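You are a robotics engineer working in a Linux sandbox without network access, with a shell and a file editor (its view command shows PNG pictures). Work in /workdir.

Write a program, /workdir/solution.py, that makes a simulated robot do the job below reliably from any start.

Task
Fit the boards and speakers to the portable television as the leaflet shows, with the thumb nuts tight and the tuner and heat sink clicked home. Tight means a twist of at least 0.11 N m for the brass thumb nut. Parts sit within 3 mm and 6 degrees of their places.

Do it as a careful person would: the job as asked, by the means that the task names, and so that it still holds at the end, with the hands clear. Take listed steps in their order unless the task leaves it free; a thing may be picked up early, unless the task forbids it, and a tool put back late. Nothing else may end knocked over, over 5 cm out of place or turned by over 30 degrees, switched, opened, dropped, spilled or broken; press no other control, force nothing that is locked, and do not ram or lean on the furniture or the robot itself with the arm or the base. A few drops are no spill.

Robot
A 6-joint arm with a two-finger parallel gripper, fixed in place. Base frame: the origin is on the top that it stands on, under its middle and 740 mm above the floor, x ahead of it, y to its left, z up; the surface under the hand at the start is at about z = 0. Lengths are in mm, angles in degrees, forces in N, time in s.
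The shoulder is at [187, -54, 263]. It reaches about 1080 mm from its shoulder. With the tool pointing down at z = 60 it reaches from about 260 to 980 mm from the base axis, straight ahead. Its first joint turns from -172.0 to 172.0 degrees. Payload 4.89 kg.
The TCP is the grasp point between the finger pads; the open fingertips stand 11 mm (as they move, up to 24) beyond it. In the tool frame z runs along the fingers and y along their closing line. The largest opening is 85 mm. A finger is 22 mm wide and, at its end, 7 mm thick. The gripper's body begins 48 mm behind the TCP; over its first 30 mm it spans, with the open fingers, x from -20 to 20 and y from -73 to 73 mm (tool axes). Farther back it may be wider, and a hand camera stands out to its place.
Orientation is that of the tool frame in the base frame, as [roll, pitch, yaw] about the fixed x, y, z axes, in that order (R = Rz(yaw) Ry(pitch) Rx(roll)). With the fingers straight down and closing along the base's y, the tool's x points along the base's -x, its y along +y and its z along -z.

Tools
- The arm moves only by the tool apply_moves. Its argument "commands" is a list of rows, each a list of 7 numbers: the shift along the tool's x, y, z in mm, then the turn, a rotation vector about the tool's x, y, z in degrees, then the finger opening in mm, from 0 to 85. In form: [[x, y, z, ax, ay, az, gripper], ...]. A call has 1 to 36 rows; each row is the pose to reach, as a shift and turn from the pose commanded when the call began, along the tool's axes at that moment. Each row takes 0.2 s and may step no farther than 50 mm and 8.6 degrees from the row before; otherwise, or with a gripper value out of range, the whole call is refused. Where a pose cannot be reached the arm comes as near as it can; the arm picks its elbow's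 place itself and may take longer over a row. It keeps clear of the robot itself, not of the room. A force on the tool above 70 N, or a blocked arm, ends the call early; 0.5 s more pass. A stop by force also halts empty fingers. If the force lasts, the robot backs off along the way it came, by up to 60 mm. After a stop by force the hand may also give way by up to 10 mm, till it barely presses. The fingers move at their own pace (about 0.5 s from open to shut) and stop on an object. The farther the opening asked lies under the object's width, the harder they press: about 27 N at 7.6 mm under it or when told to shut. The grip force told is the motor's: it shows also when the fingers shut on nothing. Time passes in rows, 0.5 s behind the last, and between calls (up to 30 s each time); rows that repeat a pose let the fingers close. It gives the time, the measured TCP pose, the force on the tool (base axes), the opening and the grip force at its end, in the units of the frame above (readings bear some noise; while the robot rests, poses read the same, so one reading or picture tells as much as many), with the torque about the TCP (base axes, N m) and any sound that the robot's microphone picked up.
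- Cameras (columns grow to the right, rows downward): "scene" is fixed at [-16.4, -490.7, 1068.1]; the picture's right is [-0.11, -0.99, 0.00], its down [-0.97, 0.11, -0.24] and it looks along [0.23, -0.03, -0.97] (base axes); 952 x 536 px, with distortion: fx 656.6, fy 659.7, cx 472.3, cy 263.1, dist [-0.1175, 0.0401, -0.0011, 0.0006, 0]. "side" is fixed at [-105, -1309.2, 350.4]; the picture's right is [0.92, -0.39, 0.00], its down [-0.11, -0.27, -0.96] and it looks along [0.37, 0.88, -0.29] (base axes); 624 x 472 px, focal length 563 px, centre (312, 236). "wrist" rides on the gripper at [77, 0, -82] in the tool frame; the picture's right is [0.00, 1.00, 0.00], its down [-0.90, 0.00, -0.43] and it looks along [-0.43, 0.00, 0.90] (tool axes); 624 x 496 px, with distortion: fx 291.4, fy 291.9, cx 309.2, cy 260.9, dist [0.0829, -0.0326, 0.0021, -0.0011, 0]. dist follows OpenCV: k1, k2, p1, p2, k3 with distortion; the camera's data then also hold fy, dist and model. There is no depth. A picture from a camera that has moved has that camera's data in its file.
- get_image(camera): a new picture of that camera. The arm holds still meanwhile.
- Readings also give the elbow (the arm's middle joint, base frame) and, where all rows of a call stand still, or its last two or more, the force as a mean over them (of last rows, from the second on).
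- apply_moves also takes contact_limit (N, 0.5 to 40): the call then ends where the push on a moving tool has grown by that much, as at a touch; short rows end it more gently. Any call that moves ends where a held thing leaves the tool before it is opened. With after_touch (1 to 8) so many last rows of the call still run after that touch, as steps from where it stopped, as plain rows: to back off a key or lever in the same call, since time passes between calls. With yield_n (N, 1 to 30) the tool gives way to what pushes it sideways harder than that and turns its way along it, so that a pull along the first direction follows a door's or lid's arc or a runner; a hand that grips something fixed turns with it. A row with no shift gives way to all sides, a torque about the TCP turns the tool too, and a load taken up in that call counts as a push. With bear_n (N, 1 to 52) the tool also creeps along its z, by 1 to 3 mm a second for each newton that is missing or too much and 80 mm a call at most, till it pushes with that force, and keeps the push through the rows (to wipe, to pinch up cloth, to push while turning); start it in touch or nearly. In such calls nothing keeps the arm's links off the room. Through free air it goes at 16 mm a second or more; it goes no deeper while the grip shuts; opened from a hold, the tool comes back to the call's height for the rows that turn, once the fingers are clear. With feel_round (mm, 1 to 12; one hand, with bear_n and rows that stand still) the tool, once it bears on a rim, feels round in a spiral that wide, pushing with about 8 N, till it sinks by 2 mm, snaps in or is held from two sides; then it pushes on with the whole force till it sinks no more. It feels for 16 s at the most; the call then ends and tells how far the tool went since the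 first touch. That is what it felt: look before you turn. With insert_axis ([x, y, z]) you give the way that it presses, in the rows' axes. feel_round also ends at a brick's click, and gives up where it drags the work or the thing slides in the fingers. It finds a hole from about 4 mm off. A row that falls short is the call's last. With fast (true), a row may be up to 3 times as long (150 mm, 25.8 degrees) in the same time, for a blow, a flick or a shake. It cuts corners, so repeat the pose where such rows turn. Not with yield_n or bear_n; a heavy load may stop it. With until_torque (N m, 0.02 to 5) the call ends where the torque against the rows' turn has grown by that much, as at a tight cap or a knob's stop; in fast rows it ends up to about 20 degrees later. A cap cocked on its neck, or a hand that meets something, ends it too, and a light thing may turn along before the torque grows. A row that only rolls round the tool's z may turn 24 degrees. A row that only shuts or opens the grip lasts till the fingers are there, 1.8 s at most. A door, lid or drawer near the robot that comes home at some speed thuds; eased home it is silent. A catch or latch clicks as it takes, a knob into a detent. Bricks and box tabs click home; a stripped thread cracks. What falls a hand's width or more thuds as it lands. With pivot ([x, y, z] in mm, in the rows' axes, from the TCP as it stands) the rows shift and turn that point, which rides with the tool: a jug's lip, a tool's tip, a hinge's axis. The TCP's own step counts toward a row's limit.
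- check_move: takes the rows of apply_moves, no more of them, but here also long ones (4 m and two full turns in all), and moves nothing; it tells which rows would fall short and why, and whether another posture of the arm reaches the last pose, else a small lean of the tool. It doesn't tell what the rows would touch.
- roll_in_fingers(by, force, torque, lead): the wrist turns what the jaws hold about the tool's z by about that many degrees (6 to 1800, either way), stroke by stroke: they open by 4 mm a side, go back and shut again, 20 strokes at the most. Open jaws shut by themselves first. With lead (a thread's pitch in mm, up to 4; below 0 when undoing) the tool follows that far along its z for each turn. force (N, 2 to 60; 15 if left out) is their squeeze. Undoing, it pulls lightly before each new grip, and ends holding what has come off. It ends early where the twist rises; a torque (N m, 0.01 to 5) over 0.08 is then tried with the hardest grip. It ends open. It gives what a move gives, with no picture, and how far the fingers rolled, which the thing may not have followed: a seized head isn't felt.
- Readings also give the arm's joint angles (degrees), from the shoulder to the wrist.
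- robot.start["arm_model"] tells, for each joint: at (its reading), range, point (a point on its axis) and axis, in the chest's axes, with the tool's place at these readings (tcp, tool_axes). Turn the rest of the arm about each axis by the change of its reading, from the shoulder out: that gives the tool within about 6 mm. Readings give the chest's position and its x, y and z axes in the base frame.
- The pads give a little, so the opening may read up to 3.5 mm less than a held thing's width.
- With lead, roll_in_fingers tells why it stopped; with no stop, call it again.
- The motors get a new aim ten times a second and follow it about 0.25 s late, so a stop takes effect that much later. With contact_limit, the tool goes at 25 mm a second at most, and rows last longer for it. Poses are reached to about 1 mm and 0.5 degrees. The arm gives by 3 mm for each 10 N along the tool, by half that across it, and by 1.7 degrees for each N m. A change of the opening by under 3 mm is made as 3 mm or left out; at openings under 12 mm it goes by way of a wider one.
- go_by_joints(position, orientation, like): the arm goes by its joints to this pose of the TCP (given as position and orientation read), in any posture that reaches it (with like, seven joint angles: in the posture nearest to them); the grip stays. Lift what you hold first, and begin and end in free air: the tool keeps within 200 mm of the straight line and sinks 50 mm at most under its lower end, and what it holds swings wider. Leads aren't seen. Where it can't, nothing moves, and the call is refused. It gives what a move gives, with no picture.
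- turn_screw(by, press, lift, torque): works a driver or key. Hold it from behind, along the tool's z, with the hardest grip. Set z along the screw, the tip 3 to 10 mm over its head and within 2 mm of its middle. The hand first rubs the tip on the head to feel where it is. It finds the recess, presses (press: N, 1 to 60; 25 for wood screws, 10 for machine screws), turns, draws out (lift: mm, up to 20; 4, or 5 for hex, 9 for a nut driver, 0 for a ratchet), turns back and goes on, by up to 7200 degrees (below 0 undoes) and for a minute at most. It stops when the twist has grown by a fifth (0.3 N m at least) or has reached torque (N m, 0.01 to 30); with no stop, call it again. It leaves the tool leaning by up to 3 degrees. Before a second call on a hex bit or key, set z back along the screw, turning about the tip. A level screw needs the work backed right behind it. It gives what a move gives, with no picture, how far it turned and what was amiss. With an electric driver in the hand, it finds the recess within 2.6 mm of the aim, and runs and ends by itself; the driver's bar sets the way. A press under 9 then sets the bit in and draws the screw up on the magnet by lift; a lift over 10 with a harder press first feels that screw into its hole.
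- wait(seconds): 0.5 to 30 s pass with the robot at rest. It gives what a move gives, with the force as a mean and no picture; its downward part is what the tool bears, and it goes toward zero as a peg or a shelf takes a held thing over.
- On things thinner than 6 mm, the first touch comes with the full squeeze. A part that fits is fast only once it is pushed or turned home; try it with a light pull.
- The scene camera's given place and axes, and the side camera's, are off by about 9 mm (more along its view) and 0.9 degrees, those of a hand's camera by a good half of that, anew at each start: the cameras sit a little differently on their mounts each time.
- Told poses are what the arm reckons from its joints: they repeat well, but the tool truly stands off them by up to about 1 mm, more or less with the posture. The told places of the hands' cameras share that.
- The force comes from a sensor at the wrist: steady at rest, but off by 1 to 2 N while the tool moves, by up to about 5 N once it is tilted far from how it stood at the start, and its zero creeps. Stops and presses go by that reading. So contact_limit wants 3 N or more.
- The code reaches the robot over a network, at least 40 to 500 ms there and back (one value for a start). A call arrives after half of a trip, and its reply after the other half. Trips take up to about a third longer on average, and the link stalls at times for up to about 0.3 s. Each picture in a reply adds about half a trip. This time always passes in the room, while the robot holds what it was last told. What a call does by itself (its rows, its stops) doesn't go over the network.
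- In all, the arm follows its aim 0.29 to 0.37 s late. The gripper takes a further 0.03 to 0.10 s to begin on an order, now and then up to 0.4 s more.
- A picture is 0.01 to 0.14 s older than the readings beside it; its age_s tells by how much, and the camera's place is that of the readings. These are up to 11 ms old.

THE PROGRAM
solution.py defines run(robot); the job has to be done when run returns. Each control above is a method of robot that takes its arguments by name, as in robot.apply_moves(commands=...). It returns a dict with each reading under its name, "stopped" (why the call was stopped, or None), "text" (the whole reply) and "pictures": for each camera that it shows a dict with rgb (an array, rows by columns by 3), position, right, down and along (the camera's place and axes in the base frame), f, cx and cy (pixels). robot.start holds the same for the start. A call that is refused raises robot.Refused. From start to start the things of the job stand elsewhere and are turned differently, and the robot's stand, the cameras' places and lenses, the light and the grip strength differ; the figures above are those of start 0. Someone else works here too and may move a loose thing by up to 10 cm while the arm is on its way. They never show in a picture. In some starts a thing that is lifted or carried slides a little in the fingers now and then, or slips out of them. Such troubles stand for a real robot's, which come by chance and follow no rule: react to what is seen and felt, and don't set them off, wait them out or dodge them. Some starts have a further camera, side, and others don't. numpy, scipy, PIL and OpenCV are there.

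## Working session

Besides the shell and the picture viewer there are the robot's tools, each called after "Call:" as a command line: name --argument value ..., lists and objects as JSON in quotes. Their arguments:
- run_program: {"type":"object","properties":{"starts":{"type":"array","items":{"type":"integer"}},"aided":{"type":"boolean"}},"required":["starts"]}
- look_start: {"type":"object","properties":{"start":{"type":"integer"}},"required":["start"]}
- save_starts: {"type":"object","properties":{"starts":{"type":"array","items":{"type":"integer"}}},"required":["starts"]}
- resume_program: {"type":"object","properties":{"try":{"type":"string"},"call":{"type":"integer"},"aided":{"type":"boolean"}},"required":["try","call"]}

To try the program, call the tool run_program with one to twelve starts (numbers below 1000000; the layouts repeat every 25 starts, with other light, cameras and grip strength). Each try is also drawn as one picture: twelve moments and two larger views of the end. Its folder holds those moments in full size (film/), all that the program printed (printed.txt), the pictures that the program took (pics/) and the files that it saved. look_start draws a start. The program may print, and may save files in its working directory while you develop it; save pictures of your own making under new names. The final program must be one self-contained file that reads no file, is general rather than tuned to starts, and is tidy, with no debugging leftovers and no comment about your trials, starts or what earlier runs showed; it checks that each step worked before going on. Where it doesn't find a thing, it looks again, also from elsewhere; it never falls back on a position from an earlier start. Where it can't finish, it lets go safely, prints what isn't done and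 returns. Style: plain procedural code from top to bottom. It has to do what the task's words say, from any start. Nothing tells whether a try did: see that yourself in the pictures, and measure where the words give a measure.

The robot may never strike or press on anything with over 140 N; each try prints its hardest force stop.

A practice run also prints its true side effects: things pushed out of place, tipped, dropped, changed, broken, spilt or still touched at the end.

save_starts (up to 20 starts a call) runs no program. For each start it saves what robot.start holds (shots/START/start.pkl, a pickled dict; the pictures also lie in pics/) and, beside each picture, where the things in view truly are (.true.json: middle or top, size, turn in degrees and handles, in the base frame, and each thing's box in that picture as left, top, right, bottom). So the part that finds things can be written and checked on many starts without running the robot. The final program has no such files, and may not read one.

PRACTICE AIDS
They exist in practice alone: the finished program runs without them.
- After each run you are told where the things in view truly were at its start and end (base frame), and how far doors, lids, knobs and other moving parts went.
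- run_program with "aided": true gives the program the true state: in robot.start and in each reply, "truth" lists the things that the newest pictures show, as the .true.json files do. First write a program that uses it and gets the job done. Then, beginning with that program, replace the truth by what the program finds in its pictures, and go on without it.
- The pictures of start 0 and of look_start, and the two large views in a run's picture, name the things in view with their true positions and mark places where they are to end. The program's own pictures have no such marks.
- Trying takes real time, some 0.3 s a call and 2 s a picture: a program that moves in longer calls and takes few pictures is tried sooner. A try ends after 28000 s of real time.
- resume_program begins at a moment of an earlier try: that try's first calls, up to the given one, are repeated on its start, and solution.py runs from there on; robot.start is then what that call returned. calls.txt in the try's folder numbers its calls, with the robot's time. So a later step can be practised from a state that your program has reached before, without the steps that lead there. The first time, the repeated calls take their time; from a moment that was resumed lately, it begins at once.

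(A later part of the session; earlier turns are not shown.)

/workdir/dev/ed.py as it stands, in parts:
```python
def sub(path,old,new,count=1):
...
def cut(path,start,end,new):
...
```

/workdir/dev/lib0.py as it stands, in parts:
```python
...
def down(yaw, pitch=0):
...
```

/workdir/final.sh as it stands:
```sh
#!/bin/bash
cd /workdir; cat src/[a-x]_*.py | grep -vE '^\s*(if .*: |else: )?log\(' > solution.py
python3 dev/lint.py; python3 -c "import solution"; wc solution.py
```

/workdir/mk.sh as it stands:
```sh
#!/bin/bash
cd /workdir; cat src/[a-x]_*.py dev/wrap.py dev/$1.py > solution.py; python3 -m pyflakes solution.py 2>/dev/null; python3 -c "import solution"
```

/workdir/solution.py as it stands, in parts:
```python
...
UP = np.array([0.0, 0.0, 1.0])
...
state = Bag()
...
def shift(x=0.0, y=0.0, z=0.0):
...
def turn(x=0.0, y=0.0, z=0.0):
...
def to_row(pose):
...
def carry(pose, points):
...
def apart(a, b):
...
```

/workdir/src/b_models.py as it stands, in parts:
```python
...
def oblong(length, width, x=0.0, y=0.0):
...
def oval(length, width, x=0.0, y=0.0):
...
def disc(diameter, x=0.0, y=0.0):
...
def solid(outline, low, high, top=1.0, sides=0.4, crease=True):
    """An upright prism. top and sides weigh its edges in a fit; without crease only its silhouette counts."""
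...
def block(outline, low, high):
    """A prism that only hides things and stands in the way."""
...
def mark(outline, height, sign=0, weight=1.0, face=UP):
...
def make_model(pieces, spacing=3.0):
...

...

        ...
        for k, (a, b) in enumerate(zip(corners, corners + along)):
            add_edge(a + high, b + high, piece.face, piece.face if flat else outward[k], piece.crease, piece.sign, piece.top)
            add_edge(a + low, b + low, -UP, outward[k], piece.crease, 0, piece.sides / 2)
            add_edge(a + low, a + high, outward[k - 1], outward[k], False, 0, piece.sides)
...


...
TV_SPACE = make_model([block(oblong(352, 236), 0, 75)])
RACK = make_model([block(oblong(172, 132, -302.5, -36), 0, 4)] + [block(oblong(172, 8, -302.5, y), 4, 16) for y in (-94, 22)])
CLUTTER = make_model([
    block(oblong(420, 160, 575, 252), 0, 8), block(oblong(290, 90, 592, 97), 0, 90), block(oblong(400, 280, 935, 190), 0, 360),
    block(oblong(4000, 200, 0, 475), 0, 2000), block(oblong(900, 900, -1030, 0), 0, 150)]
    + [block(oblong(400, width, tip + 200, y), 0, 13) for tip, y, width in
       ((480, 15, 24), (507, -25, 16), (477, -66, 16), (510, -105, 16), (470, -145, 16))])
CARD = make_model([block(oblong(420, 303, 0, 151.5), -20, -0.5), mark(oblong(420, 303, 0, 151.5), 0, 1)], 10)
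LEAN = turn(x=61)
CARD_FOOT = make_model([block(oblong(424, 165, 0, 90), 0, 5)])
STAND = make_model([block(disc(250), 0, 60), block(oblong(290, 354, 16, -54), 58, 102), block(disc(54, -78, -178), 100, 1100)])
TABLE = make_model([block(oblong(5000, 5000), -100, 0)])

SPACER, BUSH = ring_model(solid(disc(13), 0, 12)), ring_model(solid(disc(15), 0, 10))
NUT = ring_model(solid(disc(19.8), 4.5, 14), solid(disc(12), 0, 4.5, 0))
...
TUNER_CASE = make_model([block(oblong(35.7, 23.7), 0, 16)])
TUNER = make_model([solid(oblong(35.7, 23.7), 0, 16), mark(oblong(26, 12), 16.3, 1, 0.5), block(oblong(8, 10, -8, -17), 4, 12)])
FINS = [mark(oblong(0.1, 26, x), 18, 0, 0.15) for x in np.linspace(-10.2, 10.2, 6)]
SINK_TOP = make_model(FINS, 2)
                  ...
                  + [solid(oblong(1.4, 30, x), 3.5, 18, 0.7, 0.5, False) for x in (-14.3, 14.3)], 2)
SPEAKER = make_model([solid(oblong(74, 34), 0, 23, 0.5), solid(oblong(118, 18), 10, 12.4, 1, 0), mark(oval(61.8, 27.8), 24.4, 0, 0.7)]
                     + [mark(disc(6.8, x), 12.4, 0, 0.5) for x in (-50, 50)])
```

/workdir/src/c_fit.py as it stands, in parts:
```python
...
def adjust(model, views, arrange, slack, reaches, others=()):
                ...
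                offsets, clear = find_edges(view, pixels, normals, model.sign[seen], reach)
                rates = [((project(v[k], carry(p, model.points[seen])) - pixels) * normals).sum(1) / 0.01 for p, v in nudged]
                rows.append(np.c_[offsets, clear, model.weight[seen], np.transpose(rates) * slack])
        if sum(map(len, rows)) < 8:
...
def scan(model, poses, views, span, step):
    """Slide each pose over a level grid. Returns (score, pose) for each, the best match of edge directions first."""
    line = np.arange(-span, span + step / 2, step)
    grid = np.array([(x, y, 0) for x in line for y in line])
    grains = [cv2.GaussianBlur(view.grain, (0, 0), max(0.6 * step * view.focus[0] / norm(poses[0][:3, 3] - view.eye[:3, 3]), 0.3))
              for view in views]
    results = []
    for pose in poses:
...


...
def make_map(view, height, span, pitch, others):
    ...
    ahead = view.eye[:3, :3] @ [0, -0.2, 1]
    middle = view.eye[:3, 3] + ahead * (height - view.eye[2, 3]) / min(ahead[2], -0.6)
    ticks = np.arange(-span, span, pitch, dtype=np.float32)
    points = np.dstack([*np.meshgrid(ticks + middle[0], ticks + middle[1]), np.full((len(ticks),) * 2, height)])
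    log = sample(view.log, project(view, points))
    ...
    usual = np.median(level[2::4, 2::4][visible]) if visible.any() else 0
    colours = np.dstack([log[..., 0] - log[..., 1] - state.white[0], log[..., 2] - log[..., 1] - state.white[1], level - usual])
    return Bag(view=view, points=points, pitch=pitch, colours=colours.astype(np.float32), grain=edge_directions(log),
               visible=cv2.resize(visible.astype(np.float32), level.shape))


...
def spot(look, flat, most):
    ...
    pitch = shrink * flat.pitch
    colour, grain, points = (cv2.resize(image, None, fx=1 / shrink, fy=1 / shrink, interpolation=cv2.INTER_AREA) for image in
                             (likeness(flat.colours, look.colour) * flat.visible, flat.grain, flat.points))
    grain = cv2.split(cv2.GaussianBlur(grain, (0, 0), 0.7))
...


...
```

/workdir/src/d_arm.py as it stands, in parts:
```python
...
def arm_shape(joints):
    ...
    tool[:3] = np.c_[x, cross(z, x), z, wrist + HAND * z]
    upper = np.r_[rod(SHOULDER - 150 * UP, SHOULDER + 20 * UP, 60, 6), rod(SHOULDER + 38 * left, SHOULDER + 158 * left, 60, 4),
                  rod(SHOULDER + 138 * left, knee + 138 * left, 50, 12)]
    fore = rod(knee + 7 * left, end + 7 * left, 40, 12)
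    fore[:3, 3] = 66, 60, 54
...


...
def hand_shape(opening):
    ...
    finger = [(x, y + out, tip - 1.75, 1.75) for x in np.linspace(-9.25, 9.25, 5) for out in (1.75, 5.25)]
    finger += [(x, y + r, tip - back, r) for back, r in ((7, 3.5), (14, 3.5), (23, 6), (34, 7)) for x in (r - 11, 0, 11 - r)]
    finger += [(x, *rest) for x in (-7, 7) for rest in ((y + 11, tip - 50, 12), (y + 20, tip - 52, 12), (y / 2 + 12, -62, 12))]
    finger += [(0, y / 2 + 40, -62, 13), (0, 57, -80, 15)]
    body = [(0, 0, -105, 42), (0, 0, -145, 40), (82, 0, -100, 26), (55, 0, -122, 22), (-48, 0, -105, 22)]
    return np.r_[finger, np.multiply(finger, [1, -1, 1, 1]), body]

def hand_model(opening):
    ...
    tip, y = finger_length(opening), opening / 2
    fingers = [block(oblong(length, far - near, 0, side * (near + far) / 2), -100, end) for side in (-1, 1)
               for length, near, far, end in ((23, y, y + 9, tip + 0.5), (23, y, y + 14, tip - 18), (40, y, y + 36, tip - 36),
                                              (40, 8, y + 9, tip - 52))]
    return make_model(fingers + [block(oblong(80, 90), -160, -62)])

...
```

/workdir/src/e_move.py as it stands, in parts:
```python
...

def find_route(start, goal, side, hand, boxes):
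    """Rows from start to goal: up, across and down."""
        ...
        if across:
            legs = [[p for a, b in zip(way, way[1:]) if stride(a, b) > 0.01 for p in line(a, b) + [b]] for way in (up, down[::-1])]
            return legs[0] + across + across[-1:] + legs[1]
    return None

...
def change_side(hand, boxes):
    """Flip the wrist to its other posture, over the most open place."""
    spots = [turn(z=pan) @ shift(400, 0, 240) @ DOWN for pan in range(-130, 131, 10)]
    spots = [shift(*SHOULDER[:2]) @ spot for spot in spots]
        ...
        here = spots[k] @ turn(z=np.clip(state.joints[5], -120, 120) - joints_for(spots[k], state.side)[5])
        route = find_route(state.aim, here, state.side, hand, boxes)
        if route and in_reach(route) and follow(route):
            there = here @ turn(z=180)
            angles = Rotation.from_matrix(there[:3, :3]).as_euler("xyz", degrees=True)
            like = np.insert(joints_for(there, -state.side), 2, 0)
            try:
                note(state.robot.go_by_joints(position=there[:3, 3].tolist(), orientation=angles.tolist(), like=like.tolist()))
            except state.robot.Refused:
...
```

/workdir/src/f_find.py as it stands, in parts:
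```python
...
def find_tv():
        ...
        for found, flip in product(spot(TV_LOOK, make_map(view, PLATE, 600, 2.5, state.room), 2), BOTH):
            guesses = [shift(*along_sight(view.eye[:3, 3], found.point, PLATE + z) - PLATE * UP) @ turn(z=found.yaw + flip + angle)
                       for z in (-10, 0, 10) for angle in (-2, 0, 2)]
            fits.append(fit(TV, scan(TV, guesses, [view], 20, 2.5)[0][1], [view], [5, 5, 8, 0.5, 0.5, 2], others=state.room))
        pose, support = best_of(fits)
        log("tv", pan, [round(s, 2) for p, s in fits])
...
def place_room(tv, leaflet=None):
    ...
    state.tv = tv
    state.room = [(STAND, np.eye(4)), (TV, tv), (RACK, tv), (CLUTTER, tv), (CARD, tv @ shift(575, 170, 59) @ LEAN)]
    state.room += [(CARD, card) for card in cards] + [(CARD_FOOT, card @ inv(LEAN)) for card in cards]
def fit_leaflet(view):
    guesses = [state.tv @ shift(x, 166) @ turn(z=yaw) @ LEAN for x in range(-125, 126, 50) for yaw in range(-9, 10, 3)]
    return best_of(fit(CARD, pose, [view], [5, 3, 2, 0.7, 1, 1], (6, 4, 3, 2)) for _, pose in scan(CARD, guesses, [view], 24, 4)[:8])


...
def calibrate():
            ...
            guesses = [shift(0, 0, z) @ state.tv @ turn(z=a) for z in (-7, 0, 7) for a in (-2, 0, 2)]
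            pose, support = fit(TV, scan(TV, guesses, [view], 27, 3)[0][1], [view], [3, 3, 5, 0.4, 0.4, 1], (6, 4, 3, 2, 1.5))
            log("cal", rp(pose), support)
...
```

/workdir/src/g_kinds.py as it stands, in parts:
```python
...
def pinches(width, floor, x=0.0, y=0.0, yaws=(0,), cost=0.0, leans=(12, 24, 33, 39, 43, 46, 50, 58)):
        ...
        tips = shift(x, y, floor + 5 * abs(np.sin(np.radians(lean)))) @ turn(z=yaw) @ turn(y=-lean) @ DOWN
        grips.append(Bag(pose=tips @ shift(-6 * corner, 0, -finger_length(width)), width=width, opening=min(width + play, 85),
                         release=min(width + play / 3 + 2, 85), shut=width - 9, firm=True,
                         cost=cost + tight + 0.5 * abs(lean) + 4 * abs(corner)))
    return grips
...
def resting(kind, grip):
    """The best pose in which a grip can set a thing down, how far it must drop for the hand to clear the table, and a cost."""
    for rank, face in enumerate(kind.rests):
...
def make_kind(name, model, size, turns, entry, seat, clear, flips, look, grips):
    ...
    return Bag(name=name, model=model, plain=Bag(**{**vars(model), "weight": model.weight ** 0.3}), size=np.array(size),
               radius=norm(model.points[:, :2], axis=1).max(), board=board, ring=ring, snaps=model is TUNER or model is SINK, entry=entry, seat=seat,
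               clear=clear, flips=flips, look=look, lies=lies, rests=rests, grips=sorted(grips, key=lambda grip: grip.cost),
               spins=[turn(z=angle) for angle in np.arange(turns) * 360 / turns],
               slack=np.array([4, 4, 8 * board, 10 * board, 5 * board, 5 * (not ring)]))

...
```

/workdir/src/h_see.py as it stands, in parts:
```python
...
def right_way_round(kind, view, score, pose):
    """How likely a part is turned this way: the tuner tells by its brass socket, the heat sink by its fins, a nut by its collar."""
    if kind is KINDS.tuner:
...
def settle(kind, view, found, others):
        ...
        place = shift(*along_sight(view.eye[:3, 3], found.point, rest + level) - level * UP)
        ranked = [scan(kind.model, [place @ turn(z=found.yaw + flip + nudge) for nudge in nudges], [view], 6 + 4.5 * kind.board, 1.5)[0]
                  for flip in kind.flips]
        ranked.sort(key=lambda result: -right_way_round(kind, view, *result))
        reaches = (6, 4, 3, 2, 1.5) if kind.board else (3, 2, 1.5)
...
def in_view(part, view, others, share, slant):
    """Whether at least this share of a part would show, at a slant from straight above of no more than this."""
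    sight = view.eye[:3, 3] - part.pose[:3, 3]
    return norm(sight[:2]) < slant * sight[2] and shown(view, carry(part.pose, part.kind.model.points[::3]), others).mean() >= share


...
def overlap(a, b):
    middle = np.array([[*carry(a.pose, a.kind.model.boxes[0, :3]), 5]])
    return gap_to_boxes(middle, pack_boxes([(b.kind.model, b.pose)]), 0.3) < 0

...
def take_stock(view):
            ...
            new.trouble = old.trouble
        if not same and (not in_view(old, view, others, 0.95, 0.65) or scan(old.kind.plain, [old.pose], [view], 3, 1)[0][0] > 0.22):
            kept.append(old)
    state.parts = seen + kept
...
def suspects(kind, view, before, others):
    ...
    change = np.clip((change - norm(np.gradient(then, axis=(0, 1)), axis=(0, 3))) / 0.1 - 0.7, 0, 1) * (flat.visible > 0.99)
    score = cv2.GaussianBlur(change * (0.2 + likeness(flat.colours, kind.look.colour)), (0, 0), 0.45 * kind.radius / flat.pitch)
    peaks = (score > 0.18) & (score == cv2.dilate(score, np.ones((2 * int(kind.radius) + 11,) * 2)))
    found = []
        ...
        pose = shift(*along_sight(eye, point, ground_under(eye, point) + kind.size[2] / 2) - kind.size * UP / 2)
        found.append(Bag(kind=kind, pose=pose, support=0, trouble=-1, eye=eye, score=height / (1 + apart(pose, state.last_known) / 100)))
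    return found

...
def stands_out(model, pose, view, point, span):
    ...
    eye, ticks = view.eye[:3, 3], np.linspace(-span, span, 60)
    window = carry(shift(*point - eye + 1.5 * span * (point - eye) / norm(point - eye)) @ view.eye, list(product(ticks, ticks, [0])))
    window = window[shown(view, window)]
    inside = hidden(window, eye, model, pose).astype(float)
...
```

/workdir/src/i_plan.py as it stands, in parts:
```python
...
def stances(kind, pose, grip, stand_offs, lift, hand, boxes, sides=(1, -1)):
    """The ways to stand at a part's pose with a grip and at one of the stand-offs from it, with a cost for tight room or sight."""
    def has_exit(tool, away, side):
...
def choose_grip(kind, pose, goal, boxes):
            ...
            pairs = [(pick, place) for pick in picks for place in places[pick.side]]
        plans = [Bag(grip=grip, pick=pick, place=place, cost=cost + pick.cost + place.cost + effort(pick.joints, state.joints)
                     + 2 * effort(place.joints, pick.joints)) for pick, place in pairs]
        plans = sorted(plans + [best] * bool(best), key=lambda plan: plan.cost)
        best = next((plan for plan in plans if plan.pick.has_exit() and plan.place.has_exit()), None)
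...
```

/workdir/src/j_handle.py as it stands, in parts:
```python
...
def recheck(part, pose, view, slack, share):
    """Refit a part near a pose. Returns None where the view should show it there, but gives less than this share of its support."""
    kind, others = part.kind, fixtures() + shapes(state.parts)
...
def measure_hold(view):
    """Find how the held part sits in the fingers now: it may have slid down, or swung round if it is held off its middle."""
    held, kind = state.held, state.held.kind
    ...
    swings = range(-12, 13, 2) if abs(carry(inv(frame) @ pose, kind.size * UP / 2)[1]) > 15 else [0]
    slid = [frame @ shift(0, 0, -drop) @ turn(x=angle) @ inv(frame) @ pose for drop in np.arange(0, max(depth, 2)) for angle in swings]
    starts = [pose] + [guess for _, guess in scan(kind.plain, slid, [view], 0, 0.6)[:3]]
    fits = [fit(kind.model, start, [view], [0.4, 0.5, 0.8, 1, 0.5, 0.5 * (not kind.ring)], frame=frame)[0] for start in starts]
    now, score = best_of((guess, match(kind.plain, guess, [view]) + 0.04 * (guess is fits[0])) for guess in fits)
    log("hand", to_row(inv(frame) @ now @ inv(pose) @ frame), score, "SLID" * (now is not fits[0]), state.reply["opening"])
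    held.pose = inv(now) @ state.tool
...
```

```bash
cd /workdir/dev && python3 - <<'E'
from ed import *
B,C,D,E_,F,G,H,I,J='b_models.py c_fit.py d_arm.py e_move.py f_find.py g_kinds.py h_see.py i_plan.py j_handle.py'.split()
sub(B,'''            add_edge(a + high, b + high, piece.face, piece.face if flat else outward[k], piece.crease, piece.sign, piece.top)
''','''            beside = piece.face if flat else outward[k]
            add_edge(a + high, b + high, piece.face, beside, piece.crease, piece.sign, piece.top)
''')
sub(B,'''RACK = make_model([block(oblong(172, 132, -302.5, -36), 0, 4)] + [block(oblong(172, 8, -302.5, y), 4, 16) for y in (-94, 22)])
CLUTTER = make_model([
    block(oblong(420, 160, 575, 252), 0, 8), block(oblong(290, 90, 592, 97), 0, 90), block(oblong(400, 280, 935, 190), 0, 360),
    block(oblong(4000, 200, 0, 475), 0, 2000), block(oblong(900, 900, -1030, 0), 0, 150)]
    + [block(oblong(400, width, tip + 200, y), 0, 13) for tip, y, width in
       ((480, 15, 24), (507, -25, 16), (477, -66, 16), (510, -105, 16), (470, -145, 16))])
''','''
# The bench's fixed equipment, in the same frame: the boards' rack, the instruments, the wall and the test leads.
RACK = make_model([block(oblong(172, 132, -302.5, -36), 0, 4)]
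                  + [block(oblong(172, 8, -302.5, y), 4, 16) for y in (-94, 22)])
EQUIPMENT = make_model(
    [block(oblong(420, 160, 575, 252), 0, 8), block(oblong(290, 90, 592, 97), 0, 90),
     block(oblong(400, 280, 935, 190), 0, 360), block(oblong(4000, 200, 0, 475), 0, 2000),
     block(oblong(900, 900, -1030, 0), 0, 150)]
    + [block(oblong(400, width, tip + 200, y), 0, 13) for tip, y, width in
       ((480, 15, 24), (507, -25, 16), (477, -66, 16), (510, -105, 16), (470, -145, 16))])

# A leaning card such as the leaflet, and the robot's stand and the table top in the base frame.
''')
sub(F,'(CLUTTER, tv)','(EQUIPMENT, tv)')
sub(B,'''STAND = make_model([block(disc(250), 0, 60), block(oblong(290, 354, 16, -54), 58, 102), block(disc(54, -78, -178), 100, 1100)])''',
'''STAND = make_model([block(disc(250), 0, 60), block(oblong(290, 354, 16, -54), 58, 102),
                    block(disc(54, -78, -178), 100, 1100)])''')
sub(B,'''SPACER, BUSH = ring''','''# The parts, each with its origin under its middle.
SPACER, BUSH = ring''')
sub(B,'''mark(oblong(26, 12), 16.3, 1, 0.5), block(oblong(8, 10, -8, -17), 4, 12)])''','''mark(oblong(26, 12), 16.3, 1, 0.5),
                    block(oblong(8, 10, -8, -17), 4, 12)])''')
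sub(B,'''solid(oblong(118, 18), 10, 12.4, 1, 0), mark(oval(61.8, 27.8), 24.4, 0, 0.7)]
                     + [mark(disc(6.8, x), 12.4, 0, 0.5) for x in (-50, 50)])
''','''solid(oblong(118, 18), 10, 12.4, 1, 0),
                      mark(oval(61.8, 27.8), 24.4, 0, 0.7)] + [mark(disc(6.8, x), 12.4, 0, 0.5) for x in (-50, 50)])
''')
sub(C,'''                rates = [((project(v[k], carry(p, model.points[seen])) - pixels) * normals).sum(1) / 0.01 for p, v in nudged]
''','''                moves = [project(moved[k], carry(place, model.points[seen])) - pixels for place, moved in nudged]
                rates = [(move * normals).sum(1) / 0.01 for move in moves]
''')
sub(C,'''    line = np.arange(-span, span + step / 2, step)
    grid = np.array([(x, y, 0) for x in line for y in line])
    grains = [cv2.GaussianBlur(view.grain, (0, 0), max(0.6 * step * view.focus[0] / norm(poses[0][:3, 3] - view.eye[:3, 3]), 0.3))
              for view in views]
''','''    ticks = np.arange(-span, span + step / 2, step)
    grid = np.array([(x, y, 0) for x in ticks for y in ticks])
    scales = [view.focus[0] / norm(poses[0][:3, 3] - view.eye[:3, 3]) for view in views]
    grains = [cv2.GaussianBlur(view.grain, (0, 0), max(0.6 * step * scale, 0.3)) for view, scale in zip(views, scales)]
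''')
sub(C,'''    middle = view.eye[:3, 3] + ahead''','''    centre = view.eye[:3, 3] + ahead''')
sub(C,'ticks + middle[0], ticks + middle[1]','ticks + centre[0], ticks + centre[1]')
sub(C,'''    colours = np.dstack([log[..., 0] - log[..., 1] - state.white[0], log[..., 2] - log[..., 1] - state.white[1], level - usual])
    return Bag(view=view, points''','''    colours = np.dstack([log[..., [0, 2]] - log[..., [1]] - state.white, level - usual])
    return Bag(points''')
sub(C,'''    colour, grain, points = (cv2.resize(image, None, fx=1 / shrink, fy=1 / shrink, interpolation=cv2.INTER_AREA) for image in
                             (likeness(''','''    colour, grain, points = (cv2.resize(image, None, fx=1 / shrink, fy=1 / shrink, interpolation=cv2.INTER_AREA)
                             for image in (likeness(''')
sub(D,'''    upper = np.r_[rod(SHOULDER - 150 * UP, SHOULDER + 20 * UP, 60, 6), rod(SHOULDER + 38 * left, SHOULDER + 158 * left, 60, 4),
''','''    upper = np.r_[rod(SHOULDER - 150 * UP, SHOULDER + 20 * UP, 60, 6),
                  rod(SHOULDER + 38 * left, SHOULDER + 158 * left, 60, 4),
''')
sub(D,'''((7, 3.5), (14, 3.5), (23, 6), (34, 7)) for x in (r - 11, 0, 11 - r)]
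    finger += [(x, *rest) for x in (-7, 7) for rest in''','''((7, 3.5), (14, 3.5), (23, 6), (34, 7))
               for x in (r - 11, 0, 11 - r)]
    finger += [(x, *rest) for x in (-7, 7)
               for rest in''')
sub(D,'''    fingers = [block(oblong(length, far - near, 0, side * (near + far) / 2), -100, end) for side in (-1, 1)
               for length, near, far, end in ((23, y, y + 9, tip + 0.5), (23, y, y + 14, tip - 18), (40, y, y + 36, tip - 36),
                                              (40, 8, y + 9, tip - 52))]
''','''    links = (23, y, y + 9, tip + 0.5), (23, y, y + 14, tip - 18), (40, y, y + 36, tip - 36), (40, 8, y + 9, tip - 52)
    fingers = [block(oblong(length, far - near, 0, side * (near + far) / 2), -100, end)
               for side in (-1, 1) for length, near, far, end in links]
''')
sub(E_,'''            legs = [[p for a, b in zip(way, way[1:]) if stride(a, b) > 0.01 for p in line(a, b) + [b]] for way in (up, down[::-1])]
            return legs[0] + across + across[-1:] + legs[1]
''','''            return through(up) + across + across[-1:] + through(down[::-1])
''')
sub(E_,'''def find_route(''','''def through(corners):
    """Rows along straight lines, with a pause at each corner."""
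    return [pose for a, b in zip(corners, corners[1:]) if stride(a, b) > 0.01 for pose in line(a, b) + [b]]


def find_route(''')
cut(E_,'''    spots = [turn(z=pan) @ shift(400''','''        route = find_route(state.aim, here''','''    places = [shift(*SHOULDER[:2]) @ turn(z=pan) @ shift(400, 0, 240) @ DOWN for pan in range(-130, 131, 10)]
    room = [min(gap_to_boxes(np.array([[*place[:2, 3], 480, 290]]), boxes), 60) - 0.1 * apart(place, state.tool)
            for place in places]
    for k in np.argsort(room)[::-1][:4]:
        here = places[k] @ turn(z=np.clip(state.joints[5], -120, 120) - joints_for(places[k], state.side)[5])
''')
sub(E_,'''            angles = Rotation.from_matrix(there[:3, :3]).as_euler("xyz", degrees=True)
            like = np.insert(joints_for(there, -state.side), 2, 0)
''','''            angles = Rotation.from_matrix(there[:3, :3]).as_euler("xyz", degrees=True).tolist()
            like = np.insert(joints_for(there, -state.side), 2, 0).tolist()
''')
sub(E_,'orientation=angles.tolist(), like=like.tolist()','orientation=angles, like=like')
sub(F,'''            guesses = [shift(*along_sight(view.eye[:3, 3], found.point, PLATE + z) - PLATE * UP) @ turn(z=found.yaw + flip + angle)
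                       for z in (-10, 0, 10) for angle in (-2, 0, 2)]
            fits.append(fit(TV, scan(TV, guesses, [view], 20, 2.5)[0][1], [view], [5, 5, 8, 0.5, 0.5, 2], others=state.room))
''','''            places = [shift(*along_sight(view.eye[:3, 3], found.point, PLATE + z) - PLATE * UP) for z in (-10, 0, 10)]
            guesses = [place @ turn(z=found.yaw + flip + angle) for place in places for angle in (-2, 0, 2)]
            guess = scan(TV, guesses, [view], 20, 2.5)[0][1]
            fits.append(fit(TV, guess, [view], [5, 5, 8, 0.5, 0.5, 2], others=state.room))
''')
sub(F,'''    return best_of(fit(CARD, pose, [view], [5, 3, 2, 0.7, 1, 1], (6, 4, 3, 2)) for _, pose in scan(CARD, guesses, [view], 24, 4)[:8])
''','''    ranked = scan(CARD, guesses, [view], 24, 4)
    return best_of(fit(CARD, pose, [view], [5, 3, 2, 0.7, 1, 1], (6, 4, 3, 2)) for _, pose in ranked[:8])
''')
sub(F,'''            pose, support = fit(TV, scan(TV, guesses, [view], 27, 3)[0][1], [view], [3''','''            guess = scan(TV, guesses, [view], 27, 3)[0][1]
            pose, support = fit(TV, guess, [view], [3''')
sub(G,'''        grips.append(Bag(pose=tips @ shift(-6 * corner, 0, -finger_length(width)), width=width, opening=min(width + play, 85),
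                         release=min(width + play / 3 + 2, 85), shut=width - 9, firm=True,
''','''        grips.append(Bag(pose=tips @ shift(-6 * corner, 0, -finger_length(width)), width=width, firm=True,
                         opening=min(width + play, 85), release=min(width + play / 3 + 2, 85), shut=width - 9,
''')
sub(G,'''"""The best pose in which a grip can set a thing down, how far it must drop for the hand to clear the table, and a cost."""''',
'''"""The best pose in which a grip can set a thing down, the gap that the hand forces under it, and a cost."""''')
sub(G,'''               radius=norm(model.points[:, :2], axis=1).max(), board=board, ring=ring, snaps=model is TUNER or model is SINK, entry=entry, seat=seat,
               clear=clear, flips=flips, look=look, lies=lies, rests=rests, grips=sorted(grips, key=lambda grip: grip.cost),
''','''               radius=norm(model.points[:, :2], axis=1).max(), board=board, ring=ring,
               snaps=model is TUNER or model is SINK, entry=entry, seat=seat, clear=clear, flips=flips, look=look,
               lies=lies, rests=rests, grips=sorted(grips, key=lambda grip: grip.cost),
''')
sub(H,'''"""How likely a part is turned this way: the tuner tells by its brass socket, the heat sink by its fins, a nut by its collar."""''',
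'''"""How likely a part is turned this way, by the tuner's brass socket, a nut's collar or the heat sink's fins."""''')
sub(H,'''        ranked = [scan(kind.model, [place @ turn(z=found.yaw + flip + nudge) for nudge in nudges], [view], 6 + 4.5 * kind.board, 1.5)[0]
                  for flip in kind.flips]
''','''        groups = [[place @ turn(z=found.yaw + flip + nudge) for nudge in nudges] for flip in kind.flips]
        ranked = [scan(kind.model, guesses, [view], 6 + 4.5 * kind.board, 1.5)[0] for guesses in groups]
''')
sub(H,'''    sight = view.eye[:3, 3] - part.pose[:3, 3]
    return norm(sight[:2]) < slant * sight[2] and shown(view, carry(part.pose, part.kind.model.points[::3]), others).mean() >= share
''','''    sight, points = view.eye[:3, 3] - part.pose[:3, 3], carry(part.pose, part.kind.model.points[::3])
    return norm(sight[:2]) < slant * sight[2] and shown(view, points, others).mean() >= share
''')
sub(H,'''    middle = np.array([[*carry(a.pose, a.kind.model.boxes[0, :3]), 5]])
    return gap_to_boxes(middle,''','''    core = np.array([[*carry(a.pose, a.kind.model.boxes[0, :3]), 5]])
    return gap_to_boxes(core,''')
sub(H,'''        if not same and (not in_view(old, view, others, 0.95, 0.65) or scan(old.kind.plain, [old.pose], [view], 3, 1)[0][0] > 0.22):
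''','''        plain_sight = in_view(old, view, others, 0.95, 0.65)
        if not same and (not plain_sight or scan(old.kind.plain, [old.pose], [view], 3, 1)[0][0] > 0.22):
''')
sub(H,'''    score = cv2.GaussianBlur(change * (0.2 + likeness(flat.colours, kind.look.colour)), (0, 0), 0.45 * kind.radius / flat.pitch)
''','''    change = change * (0.2 + likeness(flat.colours, kind.look.colour))
    score = cv2.GaussianBlur(change, (0, 0), 0.45 * kind.radius / flat.pitch)
''')
sub(H,'''        found.append(Bag(kind=kind, pose=pose, support=0, trouble=-1, eye=eye, score=height / (1 + apart(pose, state.last_known) / 100)))
''','''        nearness = 1 / (1 + apart(pose, state.last_known) / 100)
        found.append(Bag(kind=kind, pose=pose, support=0, trouble=-1, eye=eye, score=height * nearness))
''')
sub(H,'''    window = carry(shift(*point - eye + 1.5 * span * (point - eye) / norm(point - eye)) @ view.eye, list(product(ticks, ticks, [0])))
''','''    beyond = shift(*(point - eye) * (1 + 1.5 * span / norm(point - eye))) @ view.eye
    window = carry(beyond, list(product(ticks, ticks, [0])))
''')
sub(I,'''"""The ways to stand at a part's pose with a grip and at one of the stand-offs from it, with a cost for tight room or sight."""''',
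'''"""The ways to stand at a part with a grip and at a stand-off from it, with a cost for tight room or blocked sight."""''')
sub(I,'''        plans = [Bag(grip=grip, pick=pick, place=place, cost=cost + pick.cost + place.cost + effort(pick.joints, state.joints)
                     + 2 * effort(place.joints, pick.joints)) for pick, place in pairs]
''','''        plans = [Bag(grip=grip, pick=pick, place=place, cost=cost + pick.cost + place.cost
                     + effort(pick.joints, state.joints) + 2 * effort(place.joints, pick.joints)) for pick, place in pairs]
''')
sub(J,'''"""Refit a part near a pose. Returns None where the view should show it there, but gives less than this share of its support."""''',
'''"""Refit a part near a pose. Returns None where it should show, but has less than this share of its usual support."""''')
sub(J,'''"""Find how the held part sits in the fingers now: it may have slid down, or swung round if it is held off its middle."""''',
'''"""Find how the held part sits in the fingers now: it may have slid down, or swung round if held off its middle."""''')
sub(J,'''    slid = [frame @ shift(0, 0, -drop) @ turn(x=angle) @ inv(frame) @ pose for drop in np.arange(0, max(depth, 2)) for angle in swings]
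''','''    slid = [frame @ shift(0, 0, -drop) @ turn(x=angle) @ inv(frame) @ pose
            for drop in np.arange(0, max(depth, 2)) for angle in swings]
''')
sub(J,'''    fits = [fit(kind.model, start, [view], [0.4, 0.5, 0.8, 1, 0.5, 0.5 * (not kind.ring)], frame=frame)[0] for start in starts]
    now, score = best_of((guess, match(kind.plain, guess, [view]) + 0.04 * (guess is fits[0])) for guess in fits)
    log("hand", to_row(inv(frame) @ now @ inv(pose) @ frame), score,''','''    slack = [0.4, 0.5, 0.8, 1, 0.5, 0.5 * (not kind.ring)]
    fits = [fit(kind.model, start, [view], slack, frame=frame)[0] for start in starts]
    now, _ = best_of((guess, match(kind.plain, guess, [view]) + 0.04 * (guess is fits[0])) for guess in fits)
    log("hand", to_row(inv(frame) @ now @ inv(pose) @ frame), _,''')
E
cd .. && ./final.sh | grep -v shadows; awk 'length>124{print FNR": "$0}' solution.py; grep -n -B3 "^# ------" solution.py | grep -vE '^[0-9]+-$|^--$' | cut -c1-110
```

```text
unused globals ['run']
unused fields set()
over 124: 0
 1669 10841 81661 solution.py
17-state = Bag()
20:# ---------------------------------------------------------------- poses
59-    return a @ to_pose(share * to_row(inv(a) @ b))
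62:# ---------------------------------------------------------------- models
179-                      mark(oval(61.8, 27.8), 24.4, 0, 0.7)] + [mark(disc(6.8, x), 12.4, 0, 0.5) for x in (
182:# ---------------------------------------------------------------- pictures and edge fitting
333-    return scan(model, [pose], views, 0, 0.5)[0][0]
336:# ---------------------------------------------------------------- spotting things by outline and colour
401-    return eye + (point - eye) * (height - eye[2]) / (point[2] - eye[2])
404:# ---------------------------------------------------------------- the arm and what it must keep clear of
527-    return min(gap_to_boxes(hand, boxes, steep), gap_to_boxes(fore, boxes) - 25, max(wrist_gap - 15, (wris
530:# ---------------------------------------------------------------- moving
794-    return None
797:# ---------------------------------------------------------------- the television and the hand camera's mo
888-    state.lens_place = carry(inv(state.tool), robot.start["pictures"]["wrist"]["position"])
891:# ---------------------------------------------------------------- the kinds of parts
1006-        make_look([disc(13)], 12, 1, [0], [GREY, GREY, (0, 3)]), pinches(13, 2)))
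1009:# ---------------------------------------------------------------- finding the parts
1095-    state.parts = seen + kept
1098:# ---------------------------------------------------------------- finding a part that has fallen
1186-    return found, score
1189:# ---------------------------------------------------------------- choosing a grip
1267-    return [place for *_, place in sorted(places)]
1270:# ---------------------------------------------------------------- searching
1357-    return any(model is part.kind.model and apart(pose, part.pose) < part.kind.radius for model, pose in 
1360:# ---------------------------------------------------------------- picking up
1431-    return False
1434:# ---------------------------------------------------------------- setting parts in place
1625-    return False
1628:# ---------------------------------------------------------------- the job
```

```bash
cd /workdir && cp -r src bak/src_1100 && ./mk.sh m9
```

```text
(no output)
```

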